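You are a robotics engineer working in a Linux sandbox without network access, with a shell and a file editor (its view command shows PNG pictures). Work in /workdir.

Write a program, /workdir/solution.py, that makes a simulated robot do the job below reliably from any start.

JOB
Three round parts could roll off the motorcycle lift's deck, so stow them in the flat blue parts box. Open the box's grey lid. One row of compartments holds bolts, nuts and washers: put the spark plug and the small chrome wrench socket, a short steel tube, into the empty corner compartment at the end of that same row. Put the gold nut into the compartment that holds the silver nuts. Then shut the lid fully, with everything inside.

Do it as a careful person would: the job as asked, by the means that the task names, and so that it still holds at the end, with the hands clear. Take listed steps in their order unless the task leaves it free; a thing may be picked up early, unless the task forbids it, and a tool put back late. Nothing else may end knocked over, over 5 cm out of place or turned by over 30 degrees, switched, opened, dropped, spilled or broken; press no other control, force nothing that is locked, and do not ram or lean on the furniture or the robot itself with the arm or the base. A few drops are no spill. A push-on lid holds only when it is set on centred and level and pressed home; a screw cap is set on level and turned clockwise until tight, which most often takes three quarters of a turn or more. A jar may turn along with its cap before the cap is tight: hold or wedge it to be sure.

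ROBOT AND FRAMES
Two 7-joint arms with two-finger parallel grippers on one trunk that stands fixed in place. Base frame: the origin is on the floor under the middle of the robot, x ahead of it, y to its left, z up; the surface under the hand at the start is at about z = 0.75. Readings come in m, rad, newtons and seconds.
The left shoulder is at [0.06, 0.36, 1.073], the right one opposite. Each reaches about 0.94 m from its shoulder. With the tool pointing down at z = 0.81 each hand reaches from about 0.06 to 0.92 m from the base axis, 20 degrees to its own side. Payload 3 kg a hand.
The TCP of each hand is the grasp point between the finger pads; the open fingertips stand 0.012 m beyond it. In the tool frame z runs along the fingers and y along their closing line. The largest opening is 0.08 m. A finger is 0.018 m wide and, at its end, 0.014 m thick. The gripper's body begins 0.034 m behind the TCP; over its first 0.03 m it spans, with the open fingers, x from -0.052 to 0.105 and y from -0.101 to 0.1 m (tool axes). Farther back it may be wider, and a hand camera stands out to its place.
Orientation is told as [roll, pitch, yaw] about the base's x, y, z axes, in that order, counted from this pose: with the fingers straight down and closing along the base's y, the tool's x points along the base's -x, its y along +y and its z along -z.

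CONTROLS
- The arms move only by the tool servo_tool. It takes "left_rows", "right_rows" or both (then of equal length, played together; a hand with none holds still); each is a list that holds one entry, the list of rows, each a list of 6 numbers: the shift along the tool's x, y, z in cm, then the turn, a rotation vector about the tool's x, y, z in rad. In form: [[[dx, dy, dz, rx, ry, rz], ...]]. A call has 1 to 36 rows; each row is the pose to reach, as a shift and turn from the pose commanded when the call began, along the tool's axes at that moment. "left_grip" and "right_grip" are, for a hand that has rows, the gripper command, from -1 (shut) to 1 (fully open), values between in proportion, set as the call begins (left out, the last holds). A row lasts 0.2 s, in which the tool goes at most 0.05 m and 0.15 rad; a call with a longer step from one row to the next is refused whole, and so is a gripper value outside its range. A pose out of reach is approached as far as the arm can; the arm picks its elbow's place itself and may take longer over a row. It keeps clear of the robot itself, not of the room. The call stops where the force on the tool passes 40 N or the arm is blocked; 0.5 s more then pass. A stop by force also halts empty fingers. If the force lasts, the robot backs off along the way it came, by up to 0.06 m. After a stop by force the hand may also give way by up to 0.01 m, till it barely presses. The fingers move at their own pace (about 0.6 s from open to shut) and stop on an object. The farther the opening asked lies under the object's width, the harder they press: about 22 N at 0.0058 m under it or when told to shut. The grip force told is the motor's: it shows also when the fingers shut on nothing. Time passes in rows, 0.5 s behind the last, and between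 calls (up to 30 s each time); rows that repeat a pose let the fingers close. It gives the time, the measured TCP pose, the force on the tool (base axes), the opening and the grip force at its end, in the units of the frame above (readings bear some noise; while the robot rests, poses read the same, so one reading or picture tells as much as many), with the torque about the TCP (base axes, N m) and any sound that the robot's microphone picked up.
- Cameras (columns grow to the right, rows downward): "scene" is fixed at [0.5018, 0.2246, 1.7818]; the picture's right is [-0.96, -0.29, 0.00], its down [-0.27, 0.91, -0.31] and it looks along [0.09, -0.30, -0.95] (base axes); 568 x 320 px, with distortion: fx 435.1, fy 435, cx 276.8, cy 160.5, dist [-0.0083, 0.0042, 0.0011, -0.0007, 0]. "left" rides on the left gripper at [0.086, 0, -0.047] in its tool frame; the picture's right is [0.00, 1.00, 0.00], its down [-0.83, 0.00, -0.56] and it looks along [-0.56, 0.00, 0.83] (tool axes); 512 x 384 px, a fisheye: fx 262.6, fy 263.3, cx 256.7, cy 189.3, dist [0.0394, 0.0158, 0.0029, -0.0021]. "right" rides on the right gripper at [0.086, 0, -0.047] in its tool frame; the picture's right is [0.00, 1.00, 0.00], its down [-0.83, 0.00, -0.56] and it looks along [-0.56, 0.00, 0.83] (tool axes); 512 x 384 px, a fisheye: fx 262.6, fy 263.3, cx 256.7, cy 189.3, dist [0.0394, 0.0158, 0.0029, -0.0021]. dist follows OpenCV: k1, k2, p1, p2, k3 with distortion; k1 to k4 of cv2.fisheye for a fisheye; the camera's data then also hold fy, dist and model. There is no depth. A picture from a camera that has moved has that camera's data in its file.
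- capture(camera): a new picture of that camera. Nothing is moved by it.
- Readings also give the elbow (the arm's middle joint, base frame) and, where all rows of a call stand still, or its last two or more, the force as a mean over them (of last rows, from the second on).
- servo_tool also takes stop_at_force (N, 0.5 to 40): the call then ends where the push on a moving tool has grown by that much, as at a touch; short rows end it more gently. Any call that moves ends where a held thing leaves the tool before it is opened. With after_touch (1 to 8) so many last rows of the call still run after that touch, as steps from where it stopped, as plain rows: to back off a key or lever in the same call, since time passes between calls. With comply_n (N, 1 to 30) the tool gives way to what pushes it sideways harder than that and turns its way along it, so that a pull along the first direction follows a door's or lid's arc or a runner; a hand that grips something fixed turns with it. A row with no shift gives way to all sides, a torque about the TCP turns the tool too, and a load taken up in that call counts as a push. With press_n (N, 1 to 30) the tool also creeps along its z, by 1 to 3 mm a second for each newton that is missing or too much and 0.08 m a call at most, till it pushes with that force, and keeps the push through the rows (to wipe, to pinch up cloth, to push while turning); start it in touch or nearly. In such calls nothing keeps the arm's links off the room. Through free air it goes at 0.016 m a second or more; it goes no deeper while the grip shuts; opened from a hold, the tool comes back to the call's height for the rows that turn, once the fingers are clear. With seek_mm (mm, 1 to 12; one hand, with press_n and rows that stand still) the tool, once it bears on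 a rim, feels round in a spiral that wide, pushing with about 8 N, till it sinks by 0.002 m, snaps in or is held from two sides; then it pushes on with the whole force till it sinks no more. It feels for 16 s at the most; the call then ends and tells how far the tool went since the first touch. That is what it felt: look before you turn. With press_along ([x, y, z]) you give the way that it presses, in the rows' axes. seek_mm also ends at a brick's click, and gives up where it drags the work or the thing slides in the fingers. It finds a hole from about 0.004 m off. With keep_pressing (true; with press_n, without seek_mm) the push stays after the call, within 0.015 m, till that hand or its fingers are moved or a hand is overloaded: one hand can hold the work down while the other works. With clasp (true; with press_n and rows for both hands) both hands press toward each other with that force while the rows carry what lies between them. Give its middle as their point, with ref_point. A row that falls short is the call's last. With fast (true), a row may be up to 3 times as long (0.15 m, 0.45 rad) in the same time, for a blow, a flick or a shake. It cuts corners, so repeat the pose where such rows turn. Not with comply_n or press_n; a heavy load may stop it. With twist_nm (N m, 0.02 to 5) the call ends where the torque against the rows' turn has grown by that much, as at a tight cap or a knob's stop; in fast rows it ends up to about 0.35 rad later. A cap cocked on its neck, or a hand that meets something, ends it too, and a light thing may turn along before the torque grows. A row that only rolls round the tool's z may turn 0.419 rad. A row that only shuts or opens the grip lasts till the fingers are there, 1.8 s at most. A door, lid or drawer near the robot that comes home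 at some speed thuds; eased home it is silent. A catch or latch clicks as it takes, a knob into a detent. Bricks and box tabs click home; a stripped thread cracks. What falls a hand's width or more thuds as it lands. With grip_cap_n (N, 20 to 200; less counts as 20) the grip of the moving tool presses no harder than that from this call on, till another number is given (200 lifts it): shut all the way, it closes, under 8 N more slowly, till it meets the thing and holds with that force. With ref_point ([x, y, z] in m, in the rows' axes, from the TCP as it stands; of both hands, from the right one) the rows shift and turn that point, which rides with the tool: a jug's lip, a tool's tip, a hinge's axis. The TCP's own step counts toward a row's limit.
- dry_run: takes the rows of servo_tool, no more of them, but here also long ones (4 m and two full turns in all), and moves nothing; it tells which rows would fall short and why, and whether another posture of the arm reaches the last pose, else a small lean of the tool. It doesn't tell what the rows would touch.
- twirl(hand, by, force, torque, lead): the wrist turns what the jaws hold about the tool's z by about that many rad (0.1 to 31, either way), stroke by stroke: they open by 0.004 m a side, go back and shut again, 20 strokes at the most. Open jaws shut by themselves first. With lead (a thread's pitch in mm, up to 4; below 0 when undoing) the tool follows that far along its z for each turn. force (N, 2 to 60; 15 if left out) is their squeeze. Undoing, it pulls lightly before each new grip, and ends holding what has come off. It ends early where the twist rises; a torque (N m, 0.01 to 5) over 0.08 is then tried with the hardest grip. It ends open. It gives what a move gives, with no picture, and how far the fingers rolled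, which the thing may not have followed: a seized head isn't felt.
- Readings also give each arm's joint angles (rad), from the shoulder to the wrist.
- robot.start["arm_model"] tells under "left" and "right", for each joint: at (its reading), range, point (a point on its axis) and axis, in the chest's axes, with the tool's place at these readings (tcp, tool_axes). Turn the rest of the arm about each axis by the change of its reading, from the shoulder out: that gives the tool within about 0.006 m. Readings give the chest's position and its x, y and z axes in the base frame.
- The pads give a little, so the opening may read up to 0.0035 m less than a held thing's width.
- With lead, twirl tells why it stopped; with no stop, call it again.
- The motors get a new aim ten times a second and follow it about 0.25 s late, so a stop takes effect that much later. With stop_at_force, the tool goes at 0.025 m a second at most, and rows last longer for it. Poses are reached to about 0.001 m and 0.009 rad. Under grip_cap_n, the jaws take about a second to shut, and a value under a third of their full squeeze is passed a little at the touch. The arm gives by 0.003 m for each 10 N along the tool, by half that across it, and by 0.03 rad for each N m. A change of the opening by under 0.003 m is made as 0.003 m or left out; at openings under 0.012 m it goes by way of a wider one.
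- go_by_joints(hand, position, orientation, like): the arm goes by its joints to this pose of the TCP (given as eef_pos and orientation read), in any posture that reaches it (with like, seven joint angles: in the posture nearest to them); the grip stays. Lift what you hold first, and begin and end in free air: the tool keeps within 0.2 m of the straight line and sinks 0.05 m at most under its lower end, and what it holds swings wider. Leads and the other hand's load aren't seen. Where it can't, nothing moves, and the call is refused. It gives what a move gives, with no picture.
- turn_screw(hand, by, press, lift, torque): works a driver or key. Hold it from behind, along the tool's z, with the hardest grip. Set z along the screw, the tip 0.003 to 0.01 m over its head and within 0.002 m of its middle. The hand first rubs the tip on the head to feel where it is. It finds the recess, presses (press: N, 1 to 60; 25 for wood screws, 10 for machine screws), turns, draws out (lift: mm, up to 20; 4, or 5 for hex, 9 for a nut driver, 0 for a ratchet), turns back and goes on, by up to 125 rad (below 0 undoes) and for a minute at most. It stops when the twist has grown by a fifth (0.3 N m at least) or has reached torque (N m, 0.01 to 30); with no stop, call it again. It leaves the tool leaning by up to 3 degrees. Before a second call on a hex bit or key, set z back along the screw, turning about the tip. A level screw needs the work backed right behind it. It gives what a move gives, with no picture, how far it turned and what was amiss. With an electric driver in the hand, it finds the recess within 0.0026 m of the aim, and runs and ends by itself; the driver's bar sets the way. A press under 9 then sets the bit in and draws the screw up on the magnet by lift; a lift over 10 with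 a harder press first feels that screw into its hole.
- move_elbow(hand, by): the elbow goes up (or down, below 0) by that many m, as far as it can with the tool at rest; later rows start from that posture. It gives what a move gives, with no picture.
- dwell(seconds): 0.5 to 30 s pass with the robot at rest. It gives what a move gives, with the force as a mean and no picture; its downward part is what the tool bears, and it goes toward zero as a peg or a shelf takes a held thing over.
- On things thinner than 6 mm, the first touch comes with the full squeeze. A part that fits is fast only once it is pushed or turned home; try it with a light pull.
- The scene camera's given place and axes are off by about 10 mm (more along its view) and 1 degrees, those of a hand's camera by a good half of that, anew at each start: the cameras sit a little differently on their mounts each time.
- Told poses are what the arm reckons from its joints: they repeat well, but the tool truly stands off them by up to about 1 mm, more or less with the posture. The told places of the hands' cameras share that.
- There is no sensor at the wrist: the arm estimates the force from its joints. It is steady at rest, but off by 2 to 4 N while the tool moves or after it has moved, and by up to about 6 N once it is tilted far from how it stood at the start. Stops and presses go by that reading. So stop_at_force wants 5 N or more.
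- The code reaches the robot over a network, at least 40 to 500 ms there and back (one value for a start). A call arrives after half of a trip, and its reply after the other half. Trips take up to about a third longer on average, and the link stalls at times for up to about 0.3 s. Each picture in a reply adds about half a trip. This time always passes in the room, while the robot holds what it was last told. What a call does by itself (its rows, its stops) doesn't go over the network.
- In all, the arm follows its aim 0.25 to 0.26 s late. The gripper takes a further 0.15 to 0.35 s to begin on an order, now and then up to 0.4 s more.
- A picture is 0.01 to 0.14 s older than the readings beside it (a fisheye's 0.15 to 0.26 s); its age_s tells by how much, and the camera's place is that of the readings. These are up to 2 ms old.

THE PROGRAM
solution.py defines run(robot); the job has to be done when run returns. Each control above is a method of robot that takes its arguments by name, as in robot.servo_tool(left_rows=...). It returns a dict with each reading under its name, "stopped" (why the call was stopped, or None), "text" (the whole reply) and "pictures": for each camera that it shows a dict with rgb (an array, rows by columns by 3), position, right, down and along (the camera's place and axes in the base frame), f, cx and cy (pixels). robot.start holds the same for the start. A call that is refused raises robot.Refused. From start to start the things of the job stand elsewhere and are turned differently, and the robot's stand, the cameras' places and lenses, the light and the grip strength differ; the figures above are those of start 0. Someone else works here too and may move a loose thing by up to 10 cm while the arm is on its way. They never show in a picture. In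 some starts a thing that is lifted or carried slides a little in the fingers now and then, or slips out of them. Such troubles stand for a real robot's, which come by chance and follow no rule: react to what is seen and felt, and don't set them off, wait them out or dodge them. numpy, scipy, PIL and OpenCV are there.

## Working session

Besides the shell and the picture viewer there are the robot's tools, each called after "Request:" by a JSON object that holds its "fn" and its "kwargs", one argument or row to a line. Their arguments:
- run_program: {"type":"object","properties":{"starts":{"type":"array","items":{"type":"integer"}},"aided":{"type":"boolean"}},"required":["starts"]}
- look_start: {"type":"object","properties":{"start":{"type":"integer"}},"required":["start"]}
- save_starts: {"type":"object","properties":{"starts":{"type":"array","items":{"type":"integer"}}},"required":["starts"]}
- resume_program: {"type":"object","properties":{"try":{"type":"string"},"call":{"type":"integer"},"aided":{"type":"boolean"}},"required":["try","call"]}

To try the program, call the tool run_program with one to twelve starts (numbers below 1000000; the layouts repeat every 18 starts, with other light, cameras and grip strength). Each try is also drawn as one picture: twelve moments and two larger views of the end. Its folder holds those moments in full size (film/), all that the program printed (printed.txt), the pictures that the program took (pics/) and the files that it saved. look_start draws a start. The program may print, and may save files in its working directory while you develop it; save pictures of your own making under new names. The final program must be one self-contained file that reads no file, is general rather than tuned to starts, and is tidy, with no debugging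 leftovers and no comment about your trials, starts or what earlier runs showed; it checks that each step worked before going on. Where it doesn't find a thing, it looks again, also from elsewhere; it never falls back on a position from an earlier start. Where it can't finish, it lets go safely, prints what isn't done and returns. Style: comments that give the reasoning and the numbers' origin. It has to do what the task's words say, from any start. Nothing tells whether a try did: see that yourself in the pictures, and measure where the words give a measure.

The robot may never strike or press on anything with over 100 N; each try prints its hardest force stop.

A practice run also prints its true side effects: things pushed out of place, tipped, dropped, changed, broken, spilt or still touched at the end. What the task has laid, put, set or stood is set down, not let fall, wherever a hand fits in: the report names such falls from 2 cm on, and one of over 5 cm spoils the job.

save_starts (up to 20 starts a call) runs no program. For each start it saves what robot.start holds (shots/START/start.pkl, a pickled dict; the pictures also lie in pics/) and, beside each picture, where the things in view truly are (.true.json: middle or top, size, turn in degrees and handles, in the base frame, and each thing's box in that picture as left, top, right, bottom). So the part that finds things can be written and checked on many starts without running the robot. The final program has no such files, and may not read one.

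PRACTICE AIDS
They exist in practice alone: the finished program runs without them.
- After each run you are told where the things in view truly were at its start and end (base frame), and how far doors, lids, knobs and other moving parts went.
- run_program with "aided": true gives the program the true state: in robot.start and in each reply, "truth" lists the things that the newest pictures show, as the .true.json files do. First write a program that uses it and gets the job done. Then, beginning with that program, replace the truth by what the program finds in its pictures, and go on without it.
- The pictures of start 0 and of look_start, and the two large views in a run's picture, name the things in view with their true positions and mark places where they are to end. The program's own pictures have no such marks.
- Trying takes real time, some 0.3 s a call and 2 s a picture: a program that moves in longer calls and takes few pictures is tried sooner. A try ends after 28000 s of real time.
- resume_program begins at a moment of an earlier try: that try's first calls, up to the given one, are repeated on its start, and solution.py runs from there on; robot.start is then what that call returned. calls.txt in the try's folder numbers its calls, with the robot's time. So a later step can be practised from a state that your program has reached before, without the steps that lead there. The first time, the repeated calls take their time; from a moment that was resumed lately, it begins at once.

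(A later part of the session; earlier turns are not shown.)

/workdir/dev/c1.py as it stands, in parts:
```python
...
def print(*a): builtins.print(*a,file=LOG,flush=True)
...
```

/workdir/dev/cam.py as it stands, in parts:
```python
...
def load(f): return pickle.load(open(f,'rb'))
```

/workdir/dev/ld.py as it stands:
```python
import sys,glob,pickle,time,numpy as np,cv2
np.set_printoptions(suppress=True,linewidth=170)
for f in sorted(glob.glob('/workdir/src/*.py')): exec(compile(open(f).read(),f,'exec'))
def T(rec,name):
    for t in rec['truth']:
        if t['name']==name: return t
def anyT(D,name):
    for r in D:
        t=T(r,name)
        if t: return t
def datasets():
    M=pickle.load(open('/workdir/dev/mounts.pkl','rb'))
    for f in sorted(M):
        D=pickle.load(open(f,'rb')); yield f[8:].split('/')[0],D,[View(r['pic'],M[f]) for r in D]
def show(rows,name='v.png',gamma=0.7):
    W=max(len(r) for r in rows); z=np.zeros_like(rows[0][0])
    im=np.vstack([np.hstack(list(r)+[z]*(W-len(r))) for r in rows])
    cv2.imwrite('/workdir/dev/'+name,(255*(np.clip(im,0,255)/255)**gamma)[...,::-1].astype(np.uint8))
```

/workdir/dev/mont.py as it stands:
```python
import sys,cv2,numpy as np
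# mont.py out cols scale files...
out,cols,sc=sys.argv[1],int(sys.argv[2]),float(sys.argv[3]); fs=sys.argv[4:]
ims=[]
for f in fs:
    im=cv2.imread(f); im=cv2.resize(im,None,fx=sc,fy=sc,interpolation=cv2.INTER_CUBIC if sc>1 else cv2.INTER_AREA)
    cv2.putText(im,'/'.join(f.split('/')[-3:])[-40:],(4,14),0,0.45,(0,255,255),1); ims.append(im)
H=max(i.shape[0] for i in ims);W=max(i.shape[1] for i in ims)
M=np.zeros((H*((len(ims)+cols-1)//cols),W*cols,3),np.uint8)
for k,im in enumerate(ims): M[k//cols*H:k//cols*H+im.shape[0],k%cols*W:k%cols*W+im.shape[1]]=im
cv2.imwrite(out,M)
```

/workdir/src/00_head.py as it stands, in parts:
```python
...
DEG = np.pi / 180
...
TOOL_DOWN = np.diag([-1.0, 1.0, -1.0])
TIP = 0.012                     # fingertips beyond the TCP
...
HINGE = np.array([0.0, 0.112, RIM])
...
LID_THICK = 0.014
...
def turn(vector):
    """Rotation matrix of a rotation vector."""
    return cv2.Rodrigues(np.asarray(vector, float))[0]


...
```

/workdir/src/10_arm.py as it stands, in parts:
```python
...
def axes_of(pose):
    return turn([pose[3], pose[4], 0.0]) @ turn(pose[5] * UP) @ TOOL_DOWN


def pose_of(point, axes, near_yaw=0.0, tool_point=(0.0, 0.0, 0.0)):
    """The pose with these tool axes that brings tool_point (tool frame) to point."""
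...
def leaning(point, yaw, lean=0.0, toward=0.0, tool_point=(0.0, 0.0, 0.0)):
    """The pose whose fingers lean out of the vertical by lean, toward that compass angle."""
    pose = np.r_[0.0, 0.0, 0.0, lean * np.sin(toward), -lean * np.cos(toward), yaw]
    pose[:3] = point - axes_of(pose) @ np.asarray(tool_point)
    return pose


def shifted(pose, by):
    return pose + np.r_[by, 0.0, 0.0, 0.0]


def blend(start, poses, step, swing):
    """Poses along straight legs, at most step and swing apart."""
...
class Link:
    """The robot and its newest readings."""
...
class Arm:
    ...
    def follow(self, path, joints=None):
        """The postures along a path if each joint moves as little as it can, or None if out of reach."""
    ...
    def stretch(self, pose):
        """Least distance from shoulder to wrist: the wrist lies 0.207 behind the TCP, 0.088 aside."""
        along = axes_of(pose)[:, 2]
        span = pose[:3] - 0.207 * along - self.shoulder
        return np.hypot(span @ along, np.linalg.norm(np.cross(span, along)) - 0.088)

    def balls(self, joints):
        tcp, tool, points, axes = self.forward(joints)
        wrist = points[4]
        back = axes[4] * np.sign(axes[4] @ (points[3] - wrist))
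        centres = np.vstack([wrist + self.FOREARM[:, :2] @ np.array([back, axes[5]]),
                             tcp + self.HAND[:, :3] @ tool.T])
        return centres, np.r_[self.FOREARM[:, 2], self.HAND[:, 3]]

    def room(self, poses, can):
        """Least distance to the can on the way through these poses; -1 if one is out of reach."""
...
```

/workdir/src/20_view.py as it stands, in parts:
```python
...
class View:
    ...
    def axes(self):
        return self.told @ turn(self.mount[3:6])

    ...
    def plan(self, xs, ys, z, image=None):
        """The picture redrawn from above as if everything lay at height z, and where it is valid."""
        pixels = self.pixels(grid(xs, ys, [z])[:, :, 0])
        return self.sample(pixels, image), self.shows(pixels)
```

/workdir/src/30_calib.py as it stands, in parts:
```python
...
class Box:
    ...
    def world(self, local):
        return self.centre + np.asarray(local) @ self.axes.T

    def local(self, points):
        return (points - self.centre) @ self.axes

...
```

View /workdir/dev/v.png

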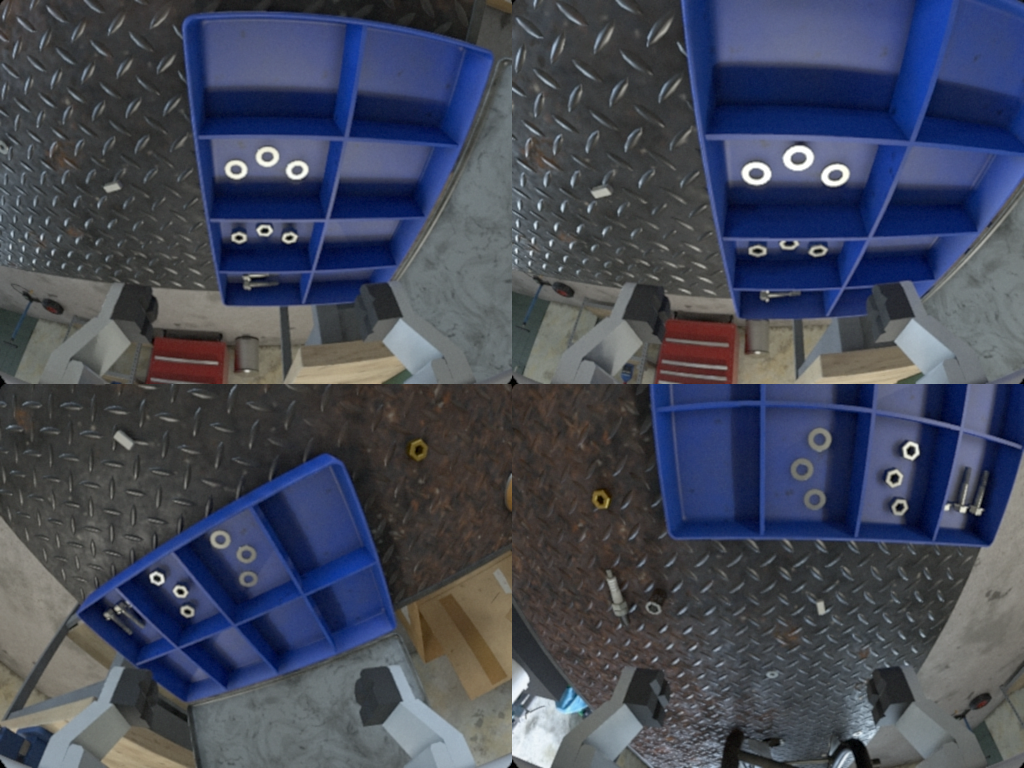

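```bash
cd /workdir/dev; cat >> ld.py <<'E'
class Fake:
    def __init__(s,n): s.start=pickle.load(open(f'/workdir/shots/{n}/start.pkl','rb'))
LAY={0:(.803,.096),1:(.753,.046),2:(.853,.095),4:(.753,.095),5:(.803,.146),12:(.853,.046),14:(.803,.045),15:(.753,.146)}
def boxpts(x,y,z,st=0.004):
    g=[np.linspace(a,b,max(2,int(np.ceil((b-a)/st))+1)) for a,b in (x,y,z)]
    P=np.stack(np.meshgrid(*g,indexing='ij'),-1).reshape(-1,3)
    on=(np.isclose(P[:,0],x[0])|np.isclose(P[:,0],x[1])|np.isclose(P[:,1],y[0])|np.isclose(P[:,1],y[1])|np.isclose(P[:,2],z[0])|np.isclose(P[:,2],z[1]))
    return P[on]
def handparts(g):
    f=boxpts((-.009,.009),(0,.014),(-.034,.012),.003); f[:,1]+=g/2+np.interp(f[:,2],[-.025,-.008],[.012,0])
    return f*[1,-1,1],f,np.vstack([boxpts((-.02,.02),(-.101,.101),(-.05,-.034),.008),boxpts((-.03,.03),(-.101,.101),(-.1,-.05),.01),boxpts((-.052,-.02),(-.03,.03),(-.06,-.044),.008),boxpts((.075,.105),(-.017,.017),(-.08,-.042),.008)])
def lidframe(P,al):  # P box-local -> x, r (toward free edge), w (above underside)
    d=P-HINGE; return np.stack([d[...,0],-d[...,1]*np.cos(al)+d[...,2]*np.sin(al),d[...,1]*np.sin(al)+d[...,2]*np.cos(al)],-1)
def lidclear(P,al):
    q=np.abs(lidframe(P,al)-[0,.1115,.007])-[.168,.1115,.007]
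    return (np.linalg.norm(np.maximum(q,0),axis=1)+np.minimum(q.max(1),0)).min()
def restangle(P):
    d=P-HINGE; r=np.hypot(d[:,1],d[:,2]); a=np.arctan2(d[:,2],-d[:,1])
    ins=(np.abs(d[:,0])<.168)&(r<.223); sk=(np.abs(d[:,0])>.164)|(r>.219)
    return (a-np.where(sk,0,.008/r))[ins].max() if ins.any() else -1
E
cat > p1.py <<'E'
exec(open('ld.py').read())
import itertools
F,G,B=handparts(.08)
def wp(box,al,x,r,w,roll,pitch,yaw=0):
    R=box.axes@turn([roll*DEG,0,0])@turn([0,-pitch*DEG,0])@turn([0,0,yaw*DEG])@TOOL_DOWN
    return pose_of(box.world(HINGE+turn([-al*DEG,0,0])@[x,-r,w]),R,0,(0,-.04,TIP))
def geo(*a):
    b=Box(0,0,0); p=wp(b,*a); R=axes_of(p); W=lambda P:b.local(P@R.T+p[:3])
    al=restangle(W(F)); return al/DEG,lidclear(W(np.vstack([G,B])),al)
arms={n:Arm(Link(Fake(n)),'right') for n in LAY}
base=[(20,-.012,.224,-.013,45,12),(22,-.012,.205,-.013,50,12),(25,-.14,.205,-.013,50,12),(40,-.14,.2,-.005,45,15),(55,-.14,.2,-.005,40,20),(65,-.14,.2,-.005,35,25),(75,-.14,.2,-.005,35,30),(98,-.14,.2,-.005,35,30)]
def ev(path):
    out=[]
    for n,c in LAY.items():
        b=Box(*c,0); P=[wp(b,*w) for w in path]; a=arms[n]; can=np.array(c)+[-.4,.03]
        out.append((round(a.room([shifted(P[0],[0,0,.2])]+P,can),3),round(max(a.stretch(p) for p in P),3)))
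    return out
if __name__=='__main__':
  for w in base: print(w,np.round(geo(*w),3))
  print(ev(base))
  res=[]
  for x,r,roll,pitch,yaw in itertools.product((-.14,-.11,-.08),(.2,),(20,30,40,50,60),(15,25,35,45),(-45,0,45,90)):
    w=(98,x,r,-.005,roll,pitch,yaw); al,cl=geo(*w)
    if cl<.008: continue
    if max(arms[n].stretch(wp(Box(*c,0),*w)) for n,c in LAY.items())>.71: continue
    e=[]
    for n in (2,5,15,4):
        b=Box(*LAY[n],0); P=[wp(b,*v) for v in (base[3],w)]; e.append(arms[n].room(P,np.array(LAY[n])+[-.4,.03]))
    res.append((round(min(e),3),w,round(al),round(cl,3),np.round(e,3)))
  res.sort(key=lambda t:-t[0])
  for t in res[:20]: print(t)
E
time python p1.py
```

```text
(20, -0.012, 0.224, -0.013, 45, 12) [16.45   0.028]
(22, -0.012, 0.205, -0.013, 50, 12) [20.147  0.012]
(25, -0.14, 0.205, -0.013, 50, 12) [22.863  0.019]
(40, -0.14, 0.2, -0.005, 45, 15) [39.175  0.015]
(55, -0.14, 0.2, -0.005, 40, 20) [53.254  0.015]
(65, -0.14, 0.2, -0.005, 35, 25) [62.811  0.014]
(75, -0.14, 0.2, -0.005, 35, 30) [71.848  0.011]
(98, -0.14, 0.2, -0.005, 35, 30) [95.108  0.014]
[(np.float64(0.018), np.float64(0.651)), (np.float64(0.024), np.float64(0.587)), (np.float64(0.018), np.float64(0.697)), (np.float64(0.018), np.float64(0.617)), (np.float64(0.011), np.float64(0.688)), (np.float64(0.022), np.float64(0.681)), (np.float64(0.023), np.float64(0.634)), (np.float64(0.013), np.float64(0.656))]
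(np.float64(0.11), (98, -0.11, 0.2, -0.005, 60, 15, -45), 95, np.float64(0.028), array([0.11 , 0.11 , 0.113, 0.114]))
(np.float64(0.091), (98, -0.14, 0.2, -0.005, 50, 15, -45), 96, np.float64(0.025), array([0.093, 0.091, 0.094, 0.095]))
(np.float64(0.089), (98, -0.14, 0.2, -0.005, 60, 15, -45), 95, np.float64(0.028), array([0.09 , 0.089, 0.095, 0.103]))
(np.float64(0.089), (98, -0.11, 0.2, -0.005, 60, 15, 0), 95, np.float64(0.024), array([0.089, 0.089, 0.093, 0.102]))
(np.float64(0.088), (98, -0.11, 0.2, -0.005, 50, 15, 0), 95, np.float64(0.021), array([0.09 , 0.088, 0.092, 0.094]))
(np.float64(0.084), (98, -0.08, 0.2, -0.005, 60, 15, 45), 95, np.float64(0.016), array([0.084, 0.085, 0.086, 0.099]))
(np.float64(0.083), (98, -0.08, 0.2, -0.005, 50, 15, 45), 95, np.float64(0.015), array([0.085, 0.083, 0.087, 0.092]))
(np.float64(0.076), (98, -0.11, 0.2, -0.005, 50, 25, -45), 96, np.float64(0.021), array([0.08 , 0.076, 0.081, 0.085]))
(np.float64(0.075), (98, -0.11, 0.2, -0.005, 60, 25, -45), 96, np.float64(0.024), array([0.076, 0.075, 0.083, 0.1  ]))
(np.float64(0.068), (98, -0.14, 0.2, -0.005, 40, 15, 0), 95, np.float64(0.019), array([0.07 , 0.068, 0.069, 0.075]))
(np.float64(0.067), (98, -0.14, 0.2, -0.005, 50, 15, 0), 95, np.float64(0.021), array([0.07 , 0.067, 0.07 , 0.072]))
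(np.float64(0.066), (98, -0.08, 0.2, -0.005, 60, 35, -45), 96, np.float64(0.015), array([0.067, 0.066, 0.073, 0.103]))
(np.float64(0.065), (98, -0.14, 0.2, -0.005, 60, 15, 0), 95, np.float64(0.024), array([0.066, 0.065, 0.069, 0.083]))
(np.float64(0.059), (98, -0.11, 0.2, -0.005, 40, 15, 45), 95, np.float64(0.014), array([0.065, 0.059, 0.064, 0.07 ]))
(np.float64(0.059), (98, -0.11, 0.2, -0.005, 50, 15, 45), 95, np.float64(0.015), array([0.063, 0.059, 0.063, 0.067]))
(np.float64(0.059), (98, -0.11, 0.2, -0.005, 60, 15, 45), 95, np.float64(0.016), array([0.06 , 0.059, 0.063, 0.078]))
(np.float64(0.056), (98, -0.14, 0.2, -0.005, 40, 25, -45), 96, np.float64(0.019), array([0.058, 0.056, 0.057, 0.064]))
(np.float64(0.054), (98, -0.14, 0.2, -0.005, 50, 25, -45), 96, np.float64(0.022), array([0.057, 0.054, 0.056, 0.06 ]))
(np.float64(0.054), (98, -0.14, 0.2, -0.005, 60, 25, -45), 96, np.float64(0.025), array([0.055, 0.054, 0.064, 0.09 ]))
(np.float64(0.052), (98, -0.11, 0.2, -0.005, 50, 25, 0), 95, np.float64(0.016), array([0.056, 0.052, 0.057, 0.06 ]))
real	0m4.134s
user	0m4.258s
sys	0m0.046s
```

```bash
cd /workdir/dev; cat > p2.py <<'E'
exec(open('p1.py').read().split("if __name__")[0])
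path=[(0,-.012,.224,-.013,45,12),(20,-.012,.224,-.013,45,12),(23,-.012,.205,-.013,50,12),(30,-.03,.205,-.01,50,15),(70,-.11,.2,-.005,50,15),(82,-.11,.2,-.005,50,15),(98,-.11,.2,-.005,50,15)]
for w in path: print(w,np.round(geo(*w),3),[round(arms[n].stretch(wp(Box(*LAY[n],0),*w)),3) for n in (2,5,12)])
print(np.array(ev(path)).T)
F0,G0,B0=handparts(0); TIPS=np.vstack([F0,G0])
left={n:Arm(Link(Fake(n)),'left') for n in LAY}
def lp(box,al,x,r,yaw,lean,tow):
    return leaning(box.world(HINGE+turn([-al*DEG,0,0])@[x,-r,LID_THICK+.01]),yaw*DEG,lean*DEG,tow*DEG,(0,0,TIP))
def lgeo(*a):
    b=Box(0,0,0); p=lp(b,*a); R=axes_of(p); W=lambda P:b.local(P@R.T+p[:3])
    al=a[0]-10
    while lidclear(W(TIPS),al*DEG)>0 and al<130: al+=.5
    return al,lidclear(W(B0),al*DEG)
res=[]
for x,yaw,lean,tow in itertools.product((-.14,-.1,-.05,0),(-45,0,45,90),(35,50),(-20,-45,-70)):
    g=[lgeo(al,x,.2,yaw,lean,tow) for al in (78,97,115)]
    if min(c for _,c in g)<.01: continue
    e=[]
    for n in (2,5,12,1):
        b=Box(*LAY[n],0); P=[lp(b,al,x,.2,yaw,lean,tow) for al in (115,97,78)]
        room=left[n].room(P,np.array(LAY[n])+[-.4,.03])
        if room<0: e.append((-1,-1)); continue
        sep=1
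        for k,w in ((2,path[-1]),(3,(78,)+path[-1][1:])):
            ql=left[n].follow(blend(left[n].aim,P[:k],.04,.4))[-1]; qr=arms[n].follow(blend(arms[n].aim,[wp(b,*w)],.04,.4))[-1]
            (c1,r1),(c2,r2)=left[n].balls(ql),arms[n].balls(qr)
            sep=min(sep,(np.linalg.norm(c1[:,None]-c2,axis=2)-r1[:,None]-r2).min())
        e.append((room,sep))
    e=np.array(e).min(0); res.append((round(e.min(),3),e.round(3),(x,yaw,lean,tow),np.round(g,3).ravel()))
res.sort(key=lambda t:-t[0])
for t in res[:14]: print(*t)
E
time python p2.py
```

```text
(0, -0.012, 0.224, -0.013, 45, 12) [-57.296   0.146] [np.float64(0.702), np.float64(0.675), np.float64(0.687)]
(20, -0.012, 0.224, -0.013, 45, 12) [16.45   0.028] [np.float64(0.693), np.float64(0.666), np.float64(0.678)]
(23, -0.012, 0.205, -0.013, 50, 12) [21.021  0.013] [np.float64(0.697), np.float64(0.67), np.float64(0.681)]
(30, -0.03, 0.205, -0.01, 50, 15) [28.204  0.01 ] [np.float64(0.675), np.float64(0.651), np.float64(0.658)]
(70, -0.11, 0.2, -0.005, 50, 15) [66.575  0.016] [np.float64(0.651), np.float64(0.64), np.float64(0.626)]
(82, -0.11, 0.2, -0.005, 50, 15) [78.694  0.017] [np.float64(0.674), np.float64(0.665), np.float64(0.647)]
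(98, -0.11, 0.2, -0.005, 50, 15) [94.822  0.021] [np.float64(0.707), np.float64(0.703), np.float64(0.678)]
[[0.096 0.1   0.092 0.096 0.09  0.096 0.097 0.094]
 [0.669 0.599 0.707 0.631 0.703 0.687 0.64  0.667]]
0.006 [0.102 0.006] (0, 0, 50, -70) [ 78.5     0.027  97.      0.023 114.5     0.018]
-0.013 [ 0.101 -0.013] (0, 0, 35, -70) [ 78.      0.026  96.5     0.02  114.      0.013]
-0.02 [ 0.095 -0.02 ] (-0.14, -45, 50, -70) [ 78.5     0.035  96.5     0.03  114.      0.023]
-0.022 [ 0.1   -0.022] (0, -45, 35, -70) [ 77.5     0.025  96.      0.019 113.5     0.013]
-0.022 [ 0.102 -0.022] (0, 45, 35, -70) [ 78.      0.034  96.      0.029 113.5     0.022]
-0.025 [ 0.103 -0.025] (0, 45, 50, -70) [ 79.      0.03   96.5     0.026 114.      0.021]
-0.027 [ 0.101 -0.027] (-0.14, 90, 50, -70) [ 79.      0.033  98.      0.026 115.5     0.022]
-0.029 [ 0.102 -0.029] (-0.05, 45, 50, -70) [ 79.      0.03   96.5     0.026 114.      0.021]
-0.031 [ 0.066 -0.031] (-0.14, 90, 50, -45) [ 78.      0.027  97.5     0.019 115.5     0.015]
-0.031 [ 0.1   -0.031] (-0.05, 0, 35, -70) [ 78.      0.026  96.5     0.02  114.      0.013]
-0.031 [ 0.101 -0.031] (0, -45, 50, -70) [ 78.5     0.022  96.5     0.018 114.      0.012]
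-0.032 [ 0.1   -0.032] (-0.05, 0, 50, -70) [ 78.5     0.027  97.      0.023 114.5     0.018]
-0.033 [ 0.067 -0.033] (-0.14, 0, 50, -45) [ 77.5     0.027  96.5     0.02  114.      0.015]
-0.034 [ 0.067 -0.034] (-0.14, -45, 50, -45) [ 77.5     0.027  96.      0.021 113.5     0.015]
real	0m5.388s
user	0m5.502s
sys	0m0.036s
```

```bash
cd /workdir/dev; python - <<'E'
s=open('p2.py').read()
s=s.replace("for x,yaw,lean,tow in itertools.product((-.14,-.1,-.05,0),(-45,0,45,90),(35,50),(-20,-45,-70)):","for x,rr,yaw,lean,tow in itertools.product((-.14,-.08,0,.04),(.13,.16,.2),(-90,-45,0,45),(55,70),(-45,-60,-75)):")
s=s.replace("x,.2,yaw","x,rr,yaw").replace("(x,yaw,lean,tow)","(x,rr,yaw,lean,tow)").replace("for w in path: print","for w in []: print").replace("-.11,","-.12,").replace("(78,","(80,").replace(",78)",",80)")
open('p3.py','w').write(s)
E
time python p3.py
```

```text
[[0.087 0.092 0.085 0.088 0.082 0.087 0.089 0.086]
 [0.662 0.594 0.702 0.624 0.695 0.687 0.64  0.66 ]]
0.049 [0.104 0.049] (0.04, 0.2, 0, 70, -75) [ 81.5     0.031  98.      0.03  115.      0.029]
0.04 [0.102 0.04 ] (0.04, 0.2, -90, 70, -75) [ 81.5     0.023  98.5     0.021 116.      0.018]
0.036 [0.103 0.036] (0.04, 0.2, 0, 55, -75) [ 81.      0.031  97.      0.028 114.5     0.023]
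0.031 [0.103 0.031] (0.04, 0.2, 0, 70, -60) [ 80.5     0.011  97.      0.017 114.5     0.018]
0.028 [0.104 0.028] (0.04, 0.2, 45, 55, -75) [ 81.      0.035  97.      0.031 114.      0.027]
0.027 [0.103 0.027] (0, 0.2, 0, 70, -75) [ 81.5     0.031  98.      0.03  115.      0.029]
0.026 [0.105 0.026] (0.04, 0.2, 45, 70, -75) [ 82.      0.034  98.      0.03  115.      0.026]
0.025 [0.103 0.025] (0.04, 0.2, -45, 70, -75) [ 82.      0.025  97.5     0.023 114.5     0.019]
0.024 [0.102 0.024] (0.04, 0.2, -45, 55, -75) [ 81.      0.027  97.      0.023 114.      0.018]
0.023 [0.09  0.023] (-0.14, 0.16, -90, 70, -75) [ 82.      0.039  98.5     0.026 116.      0.01 ]
0.018 [0.093 0.018] (-0.14, 0.16, -45, 70, -75) [ 82.      0.033  97.5     0.024 114.5     0.012]
0.017 [0.101 0.017] (0, 0.2, -90, 70, -75) [ 81.5     0.023  98.5     0.021 116.      0.018]
0.015 [0.103 0.015] (0.04, 0.2, 0, 55, -60) [ 80.5     0.016  96.5     0.019 114.5     0.017]
0.014 [0.102 0.014] (0, 0.2, 0, 55, -75) [ 81.      0.031  97.      0.028 114.5     0.023]
real	0m9.293s
user	0m9.369s
sys	0m0.069s
```

```bash
cd /workdir; ls runs/005_start0 runs/005_start0/film | head -40; python dev/mont.py dev/v.png 2 1.3 shots/0/pics/000_left.png shots/0/pics/000_scene.png shots/15/pics/000_left.png $(ls runs/005_start0/film/* | tail -1)
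```

```text
runs/005_start0:
a1.pkl
a1.png
a2.pkl
a2.png
calls.txt
film
film.png
l1.pkl
l1.png
l2.pkl
l2.png
pics
printed.txt
s1.pkl
s1.png
s2.pkl
s2.png
solution.py

runs/005_start0/film:
00_0s.png
01_6s.png
02_13s.png
03_19s.png
04_24s.png
05_29s.png
06_36s.png
07_42s.png
08_47s.png
09_52s.png
10_55s.png
11_55s.png
```

View /workdir/dev/v.png

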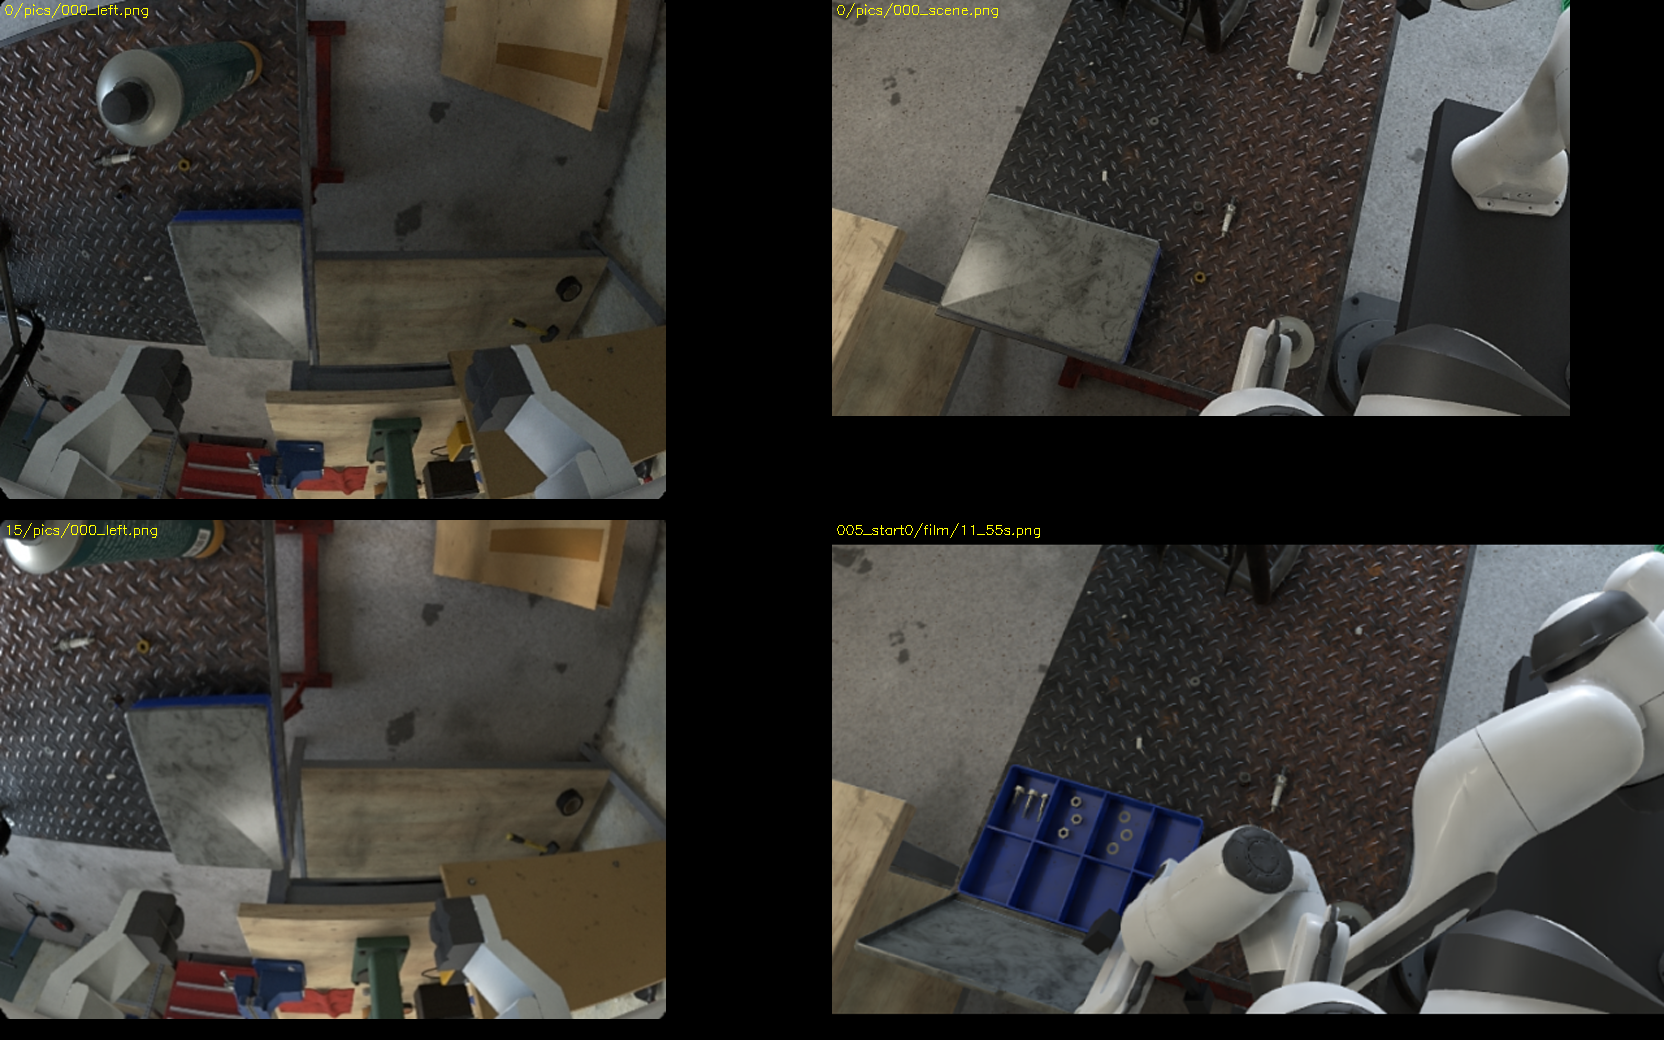

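```bash
cd /workdir/dev; cat > t2.py <<'E'
exec(open('ld.py').read())
rows=[];rows2=[]
for name,D,V in datasets():
    c=anyT(D,'spark plug')['centre']; n=anyT(D,'axle nut')['centre']; row=[];row2=[]
    for i in (0,2,4,11,12,13):
        im,ok=V[i].plan(c[0]+np.arange(-36,36)*.0005,c[1]+np.arange(-110,110)*.0005,0.759); row.append(im*(0.4+0.6*ok[...,None]))
    for i in (0,1,2,3,4,5,14,15,16):
        im,ok=V[min(i,len(V)-1)].plan(n[0]+np.arange(-36,36)*.0005,n[1]+np.arange(-36,36)*.0005,0.76); row2.append(im*(0.4+0.6*ok[...,None]))
    rows.append(row);rows2.append(row2)
show(rows); show(rows2,'v2.png')
a=cv2.imread('v.png');b=cv2.imread('v2.png'); b=np.pad(b,((0,0),(0,a.shape[1]-b.shape[1]),(0,0)));cv2.imwrite('v.png',np.vstack([a,b[:504]]))
E
python t2.py
```

```text
(no output)
```

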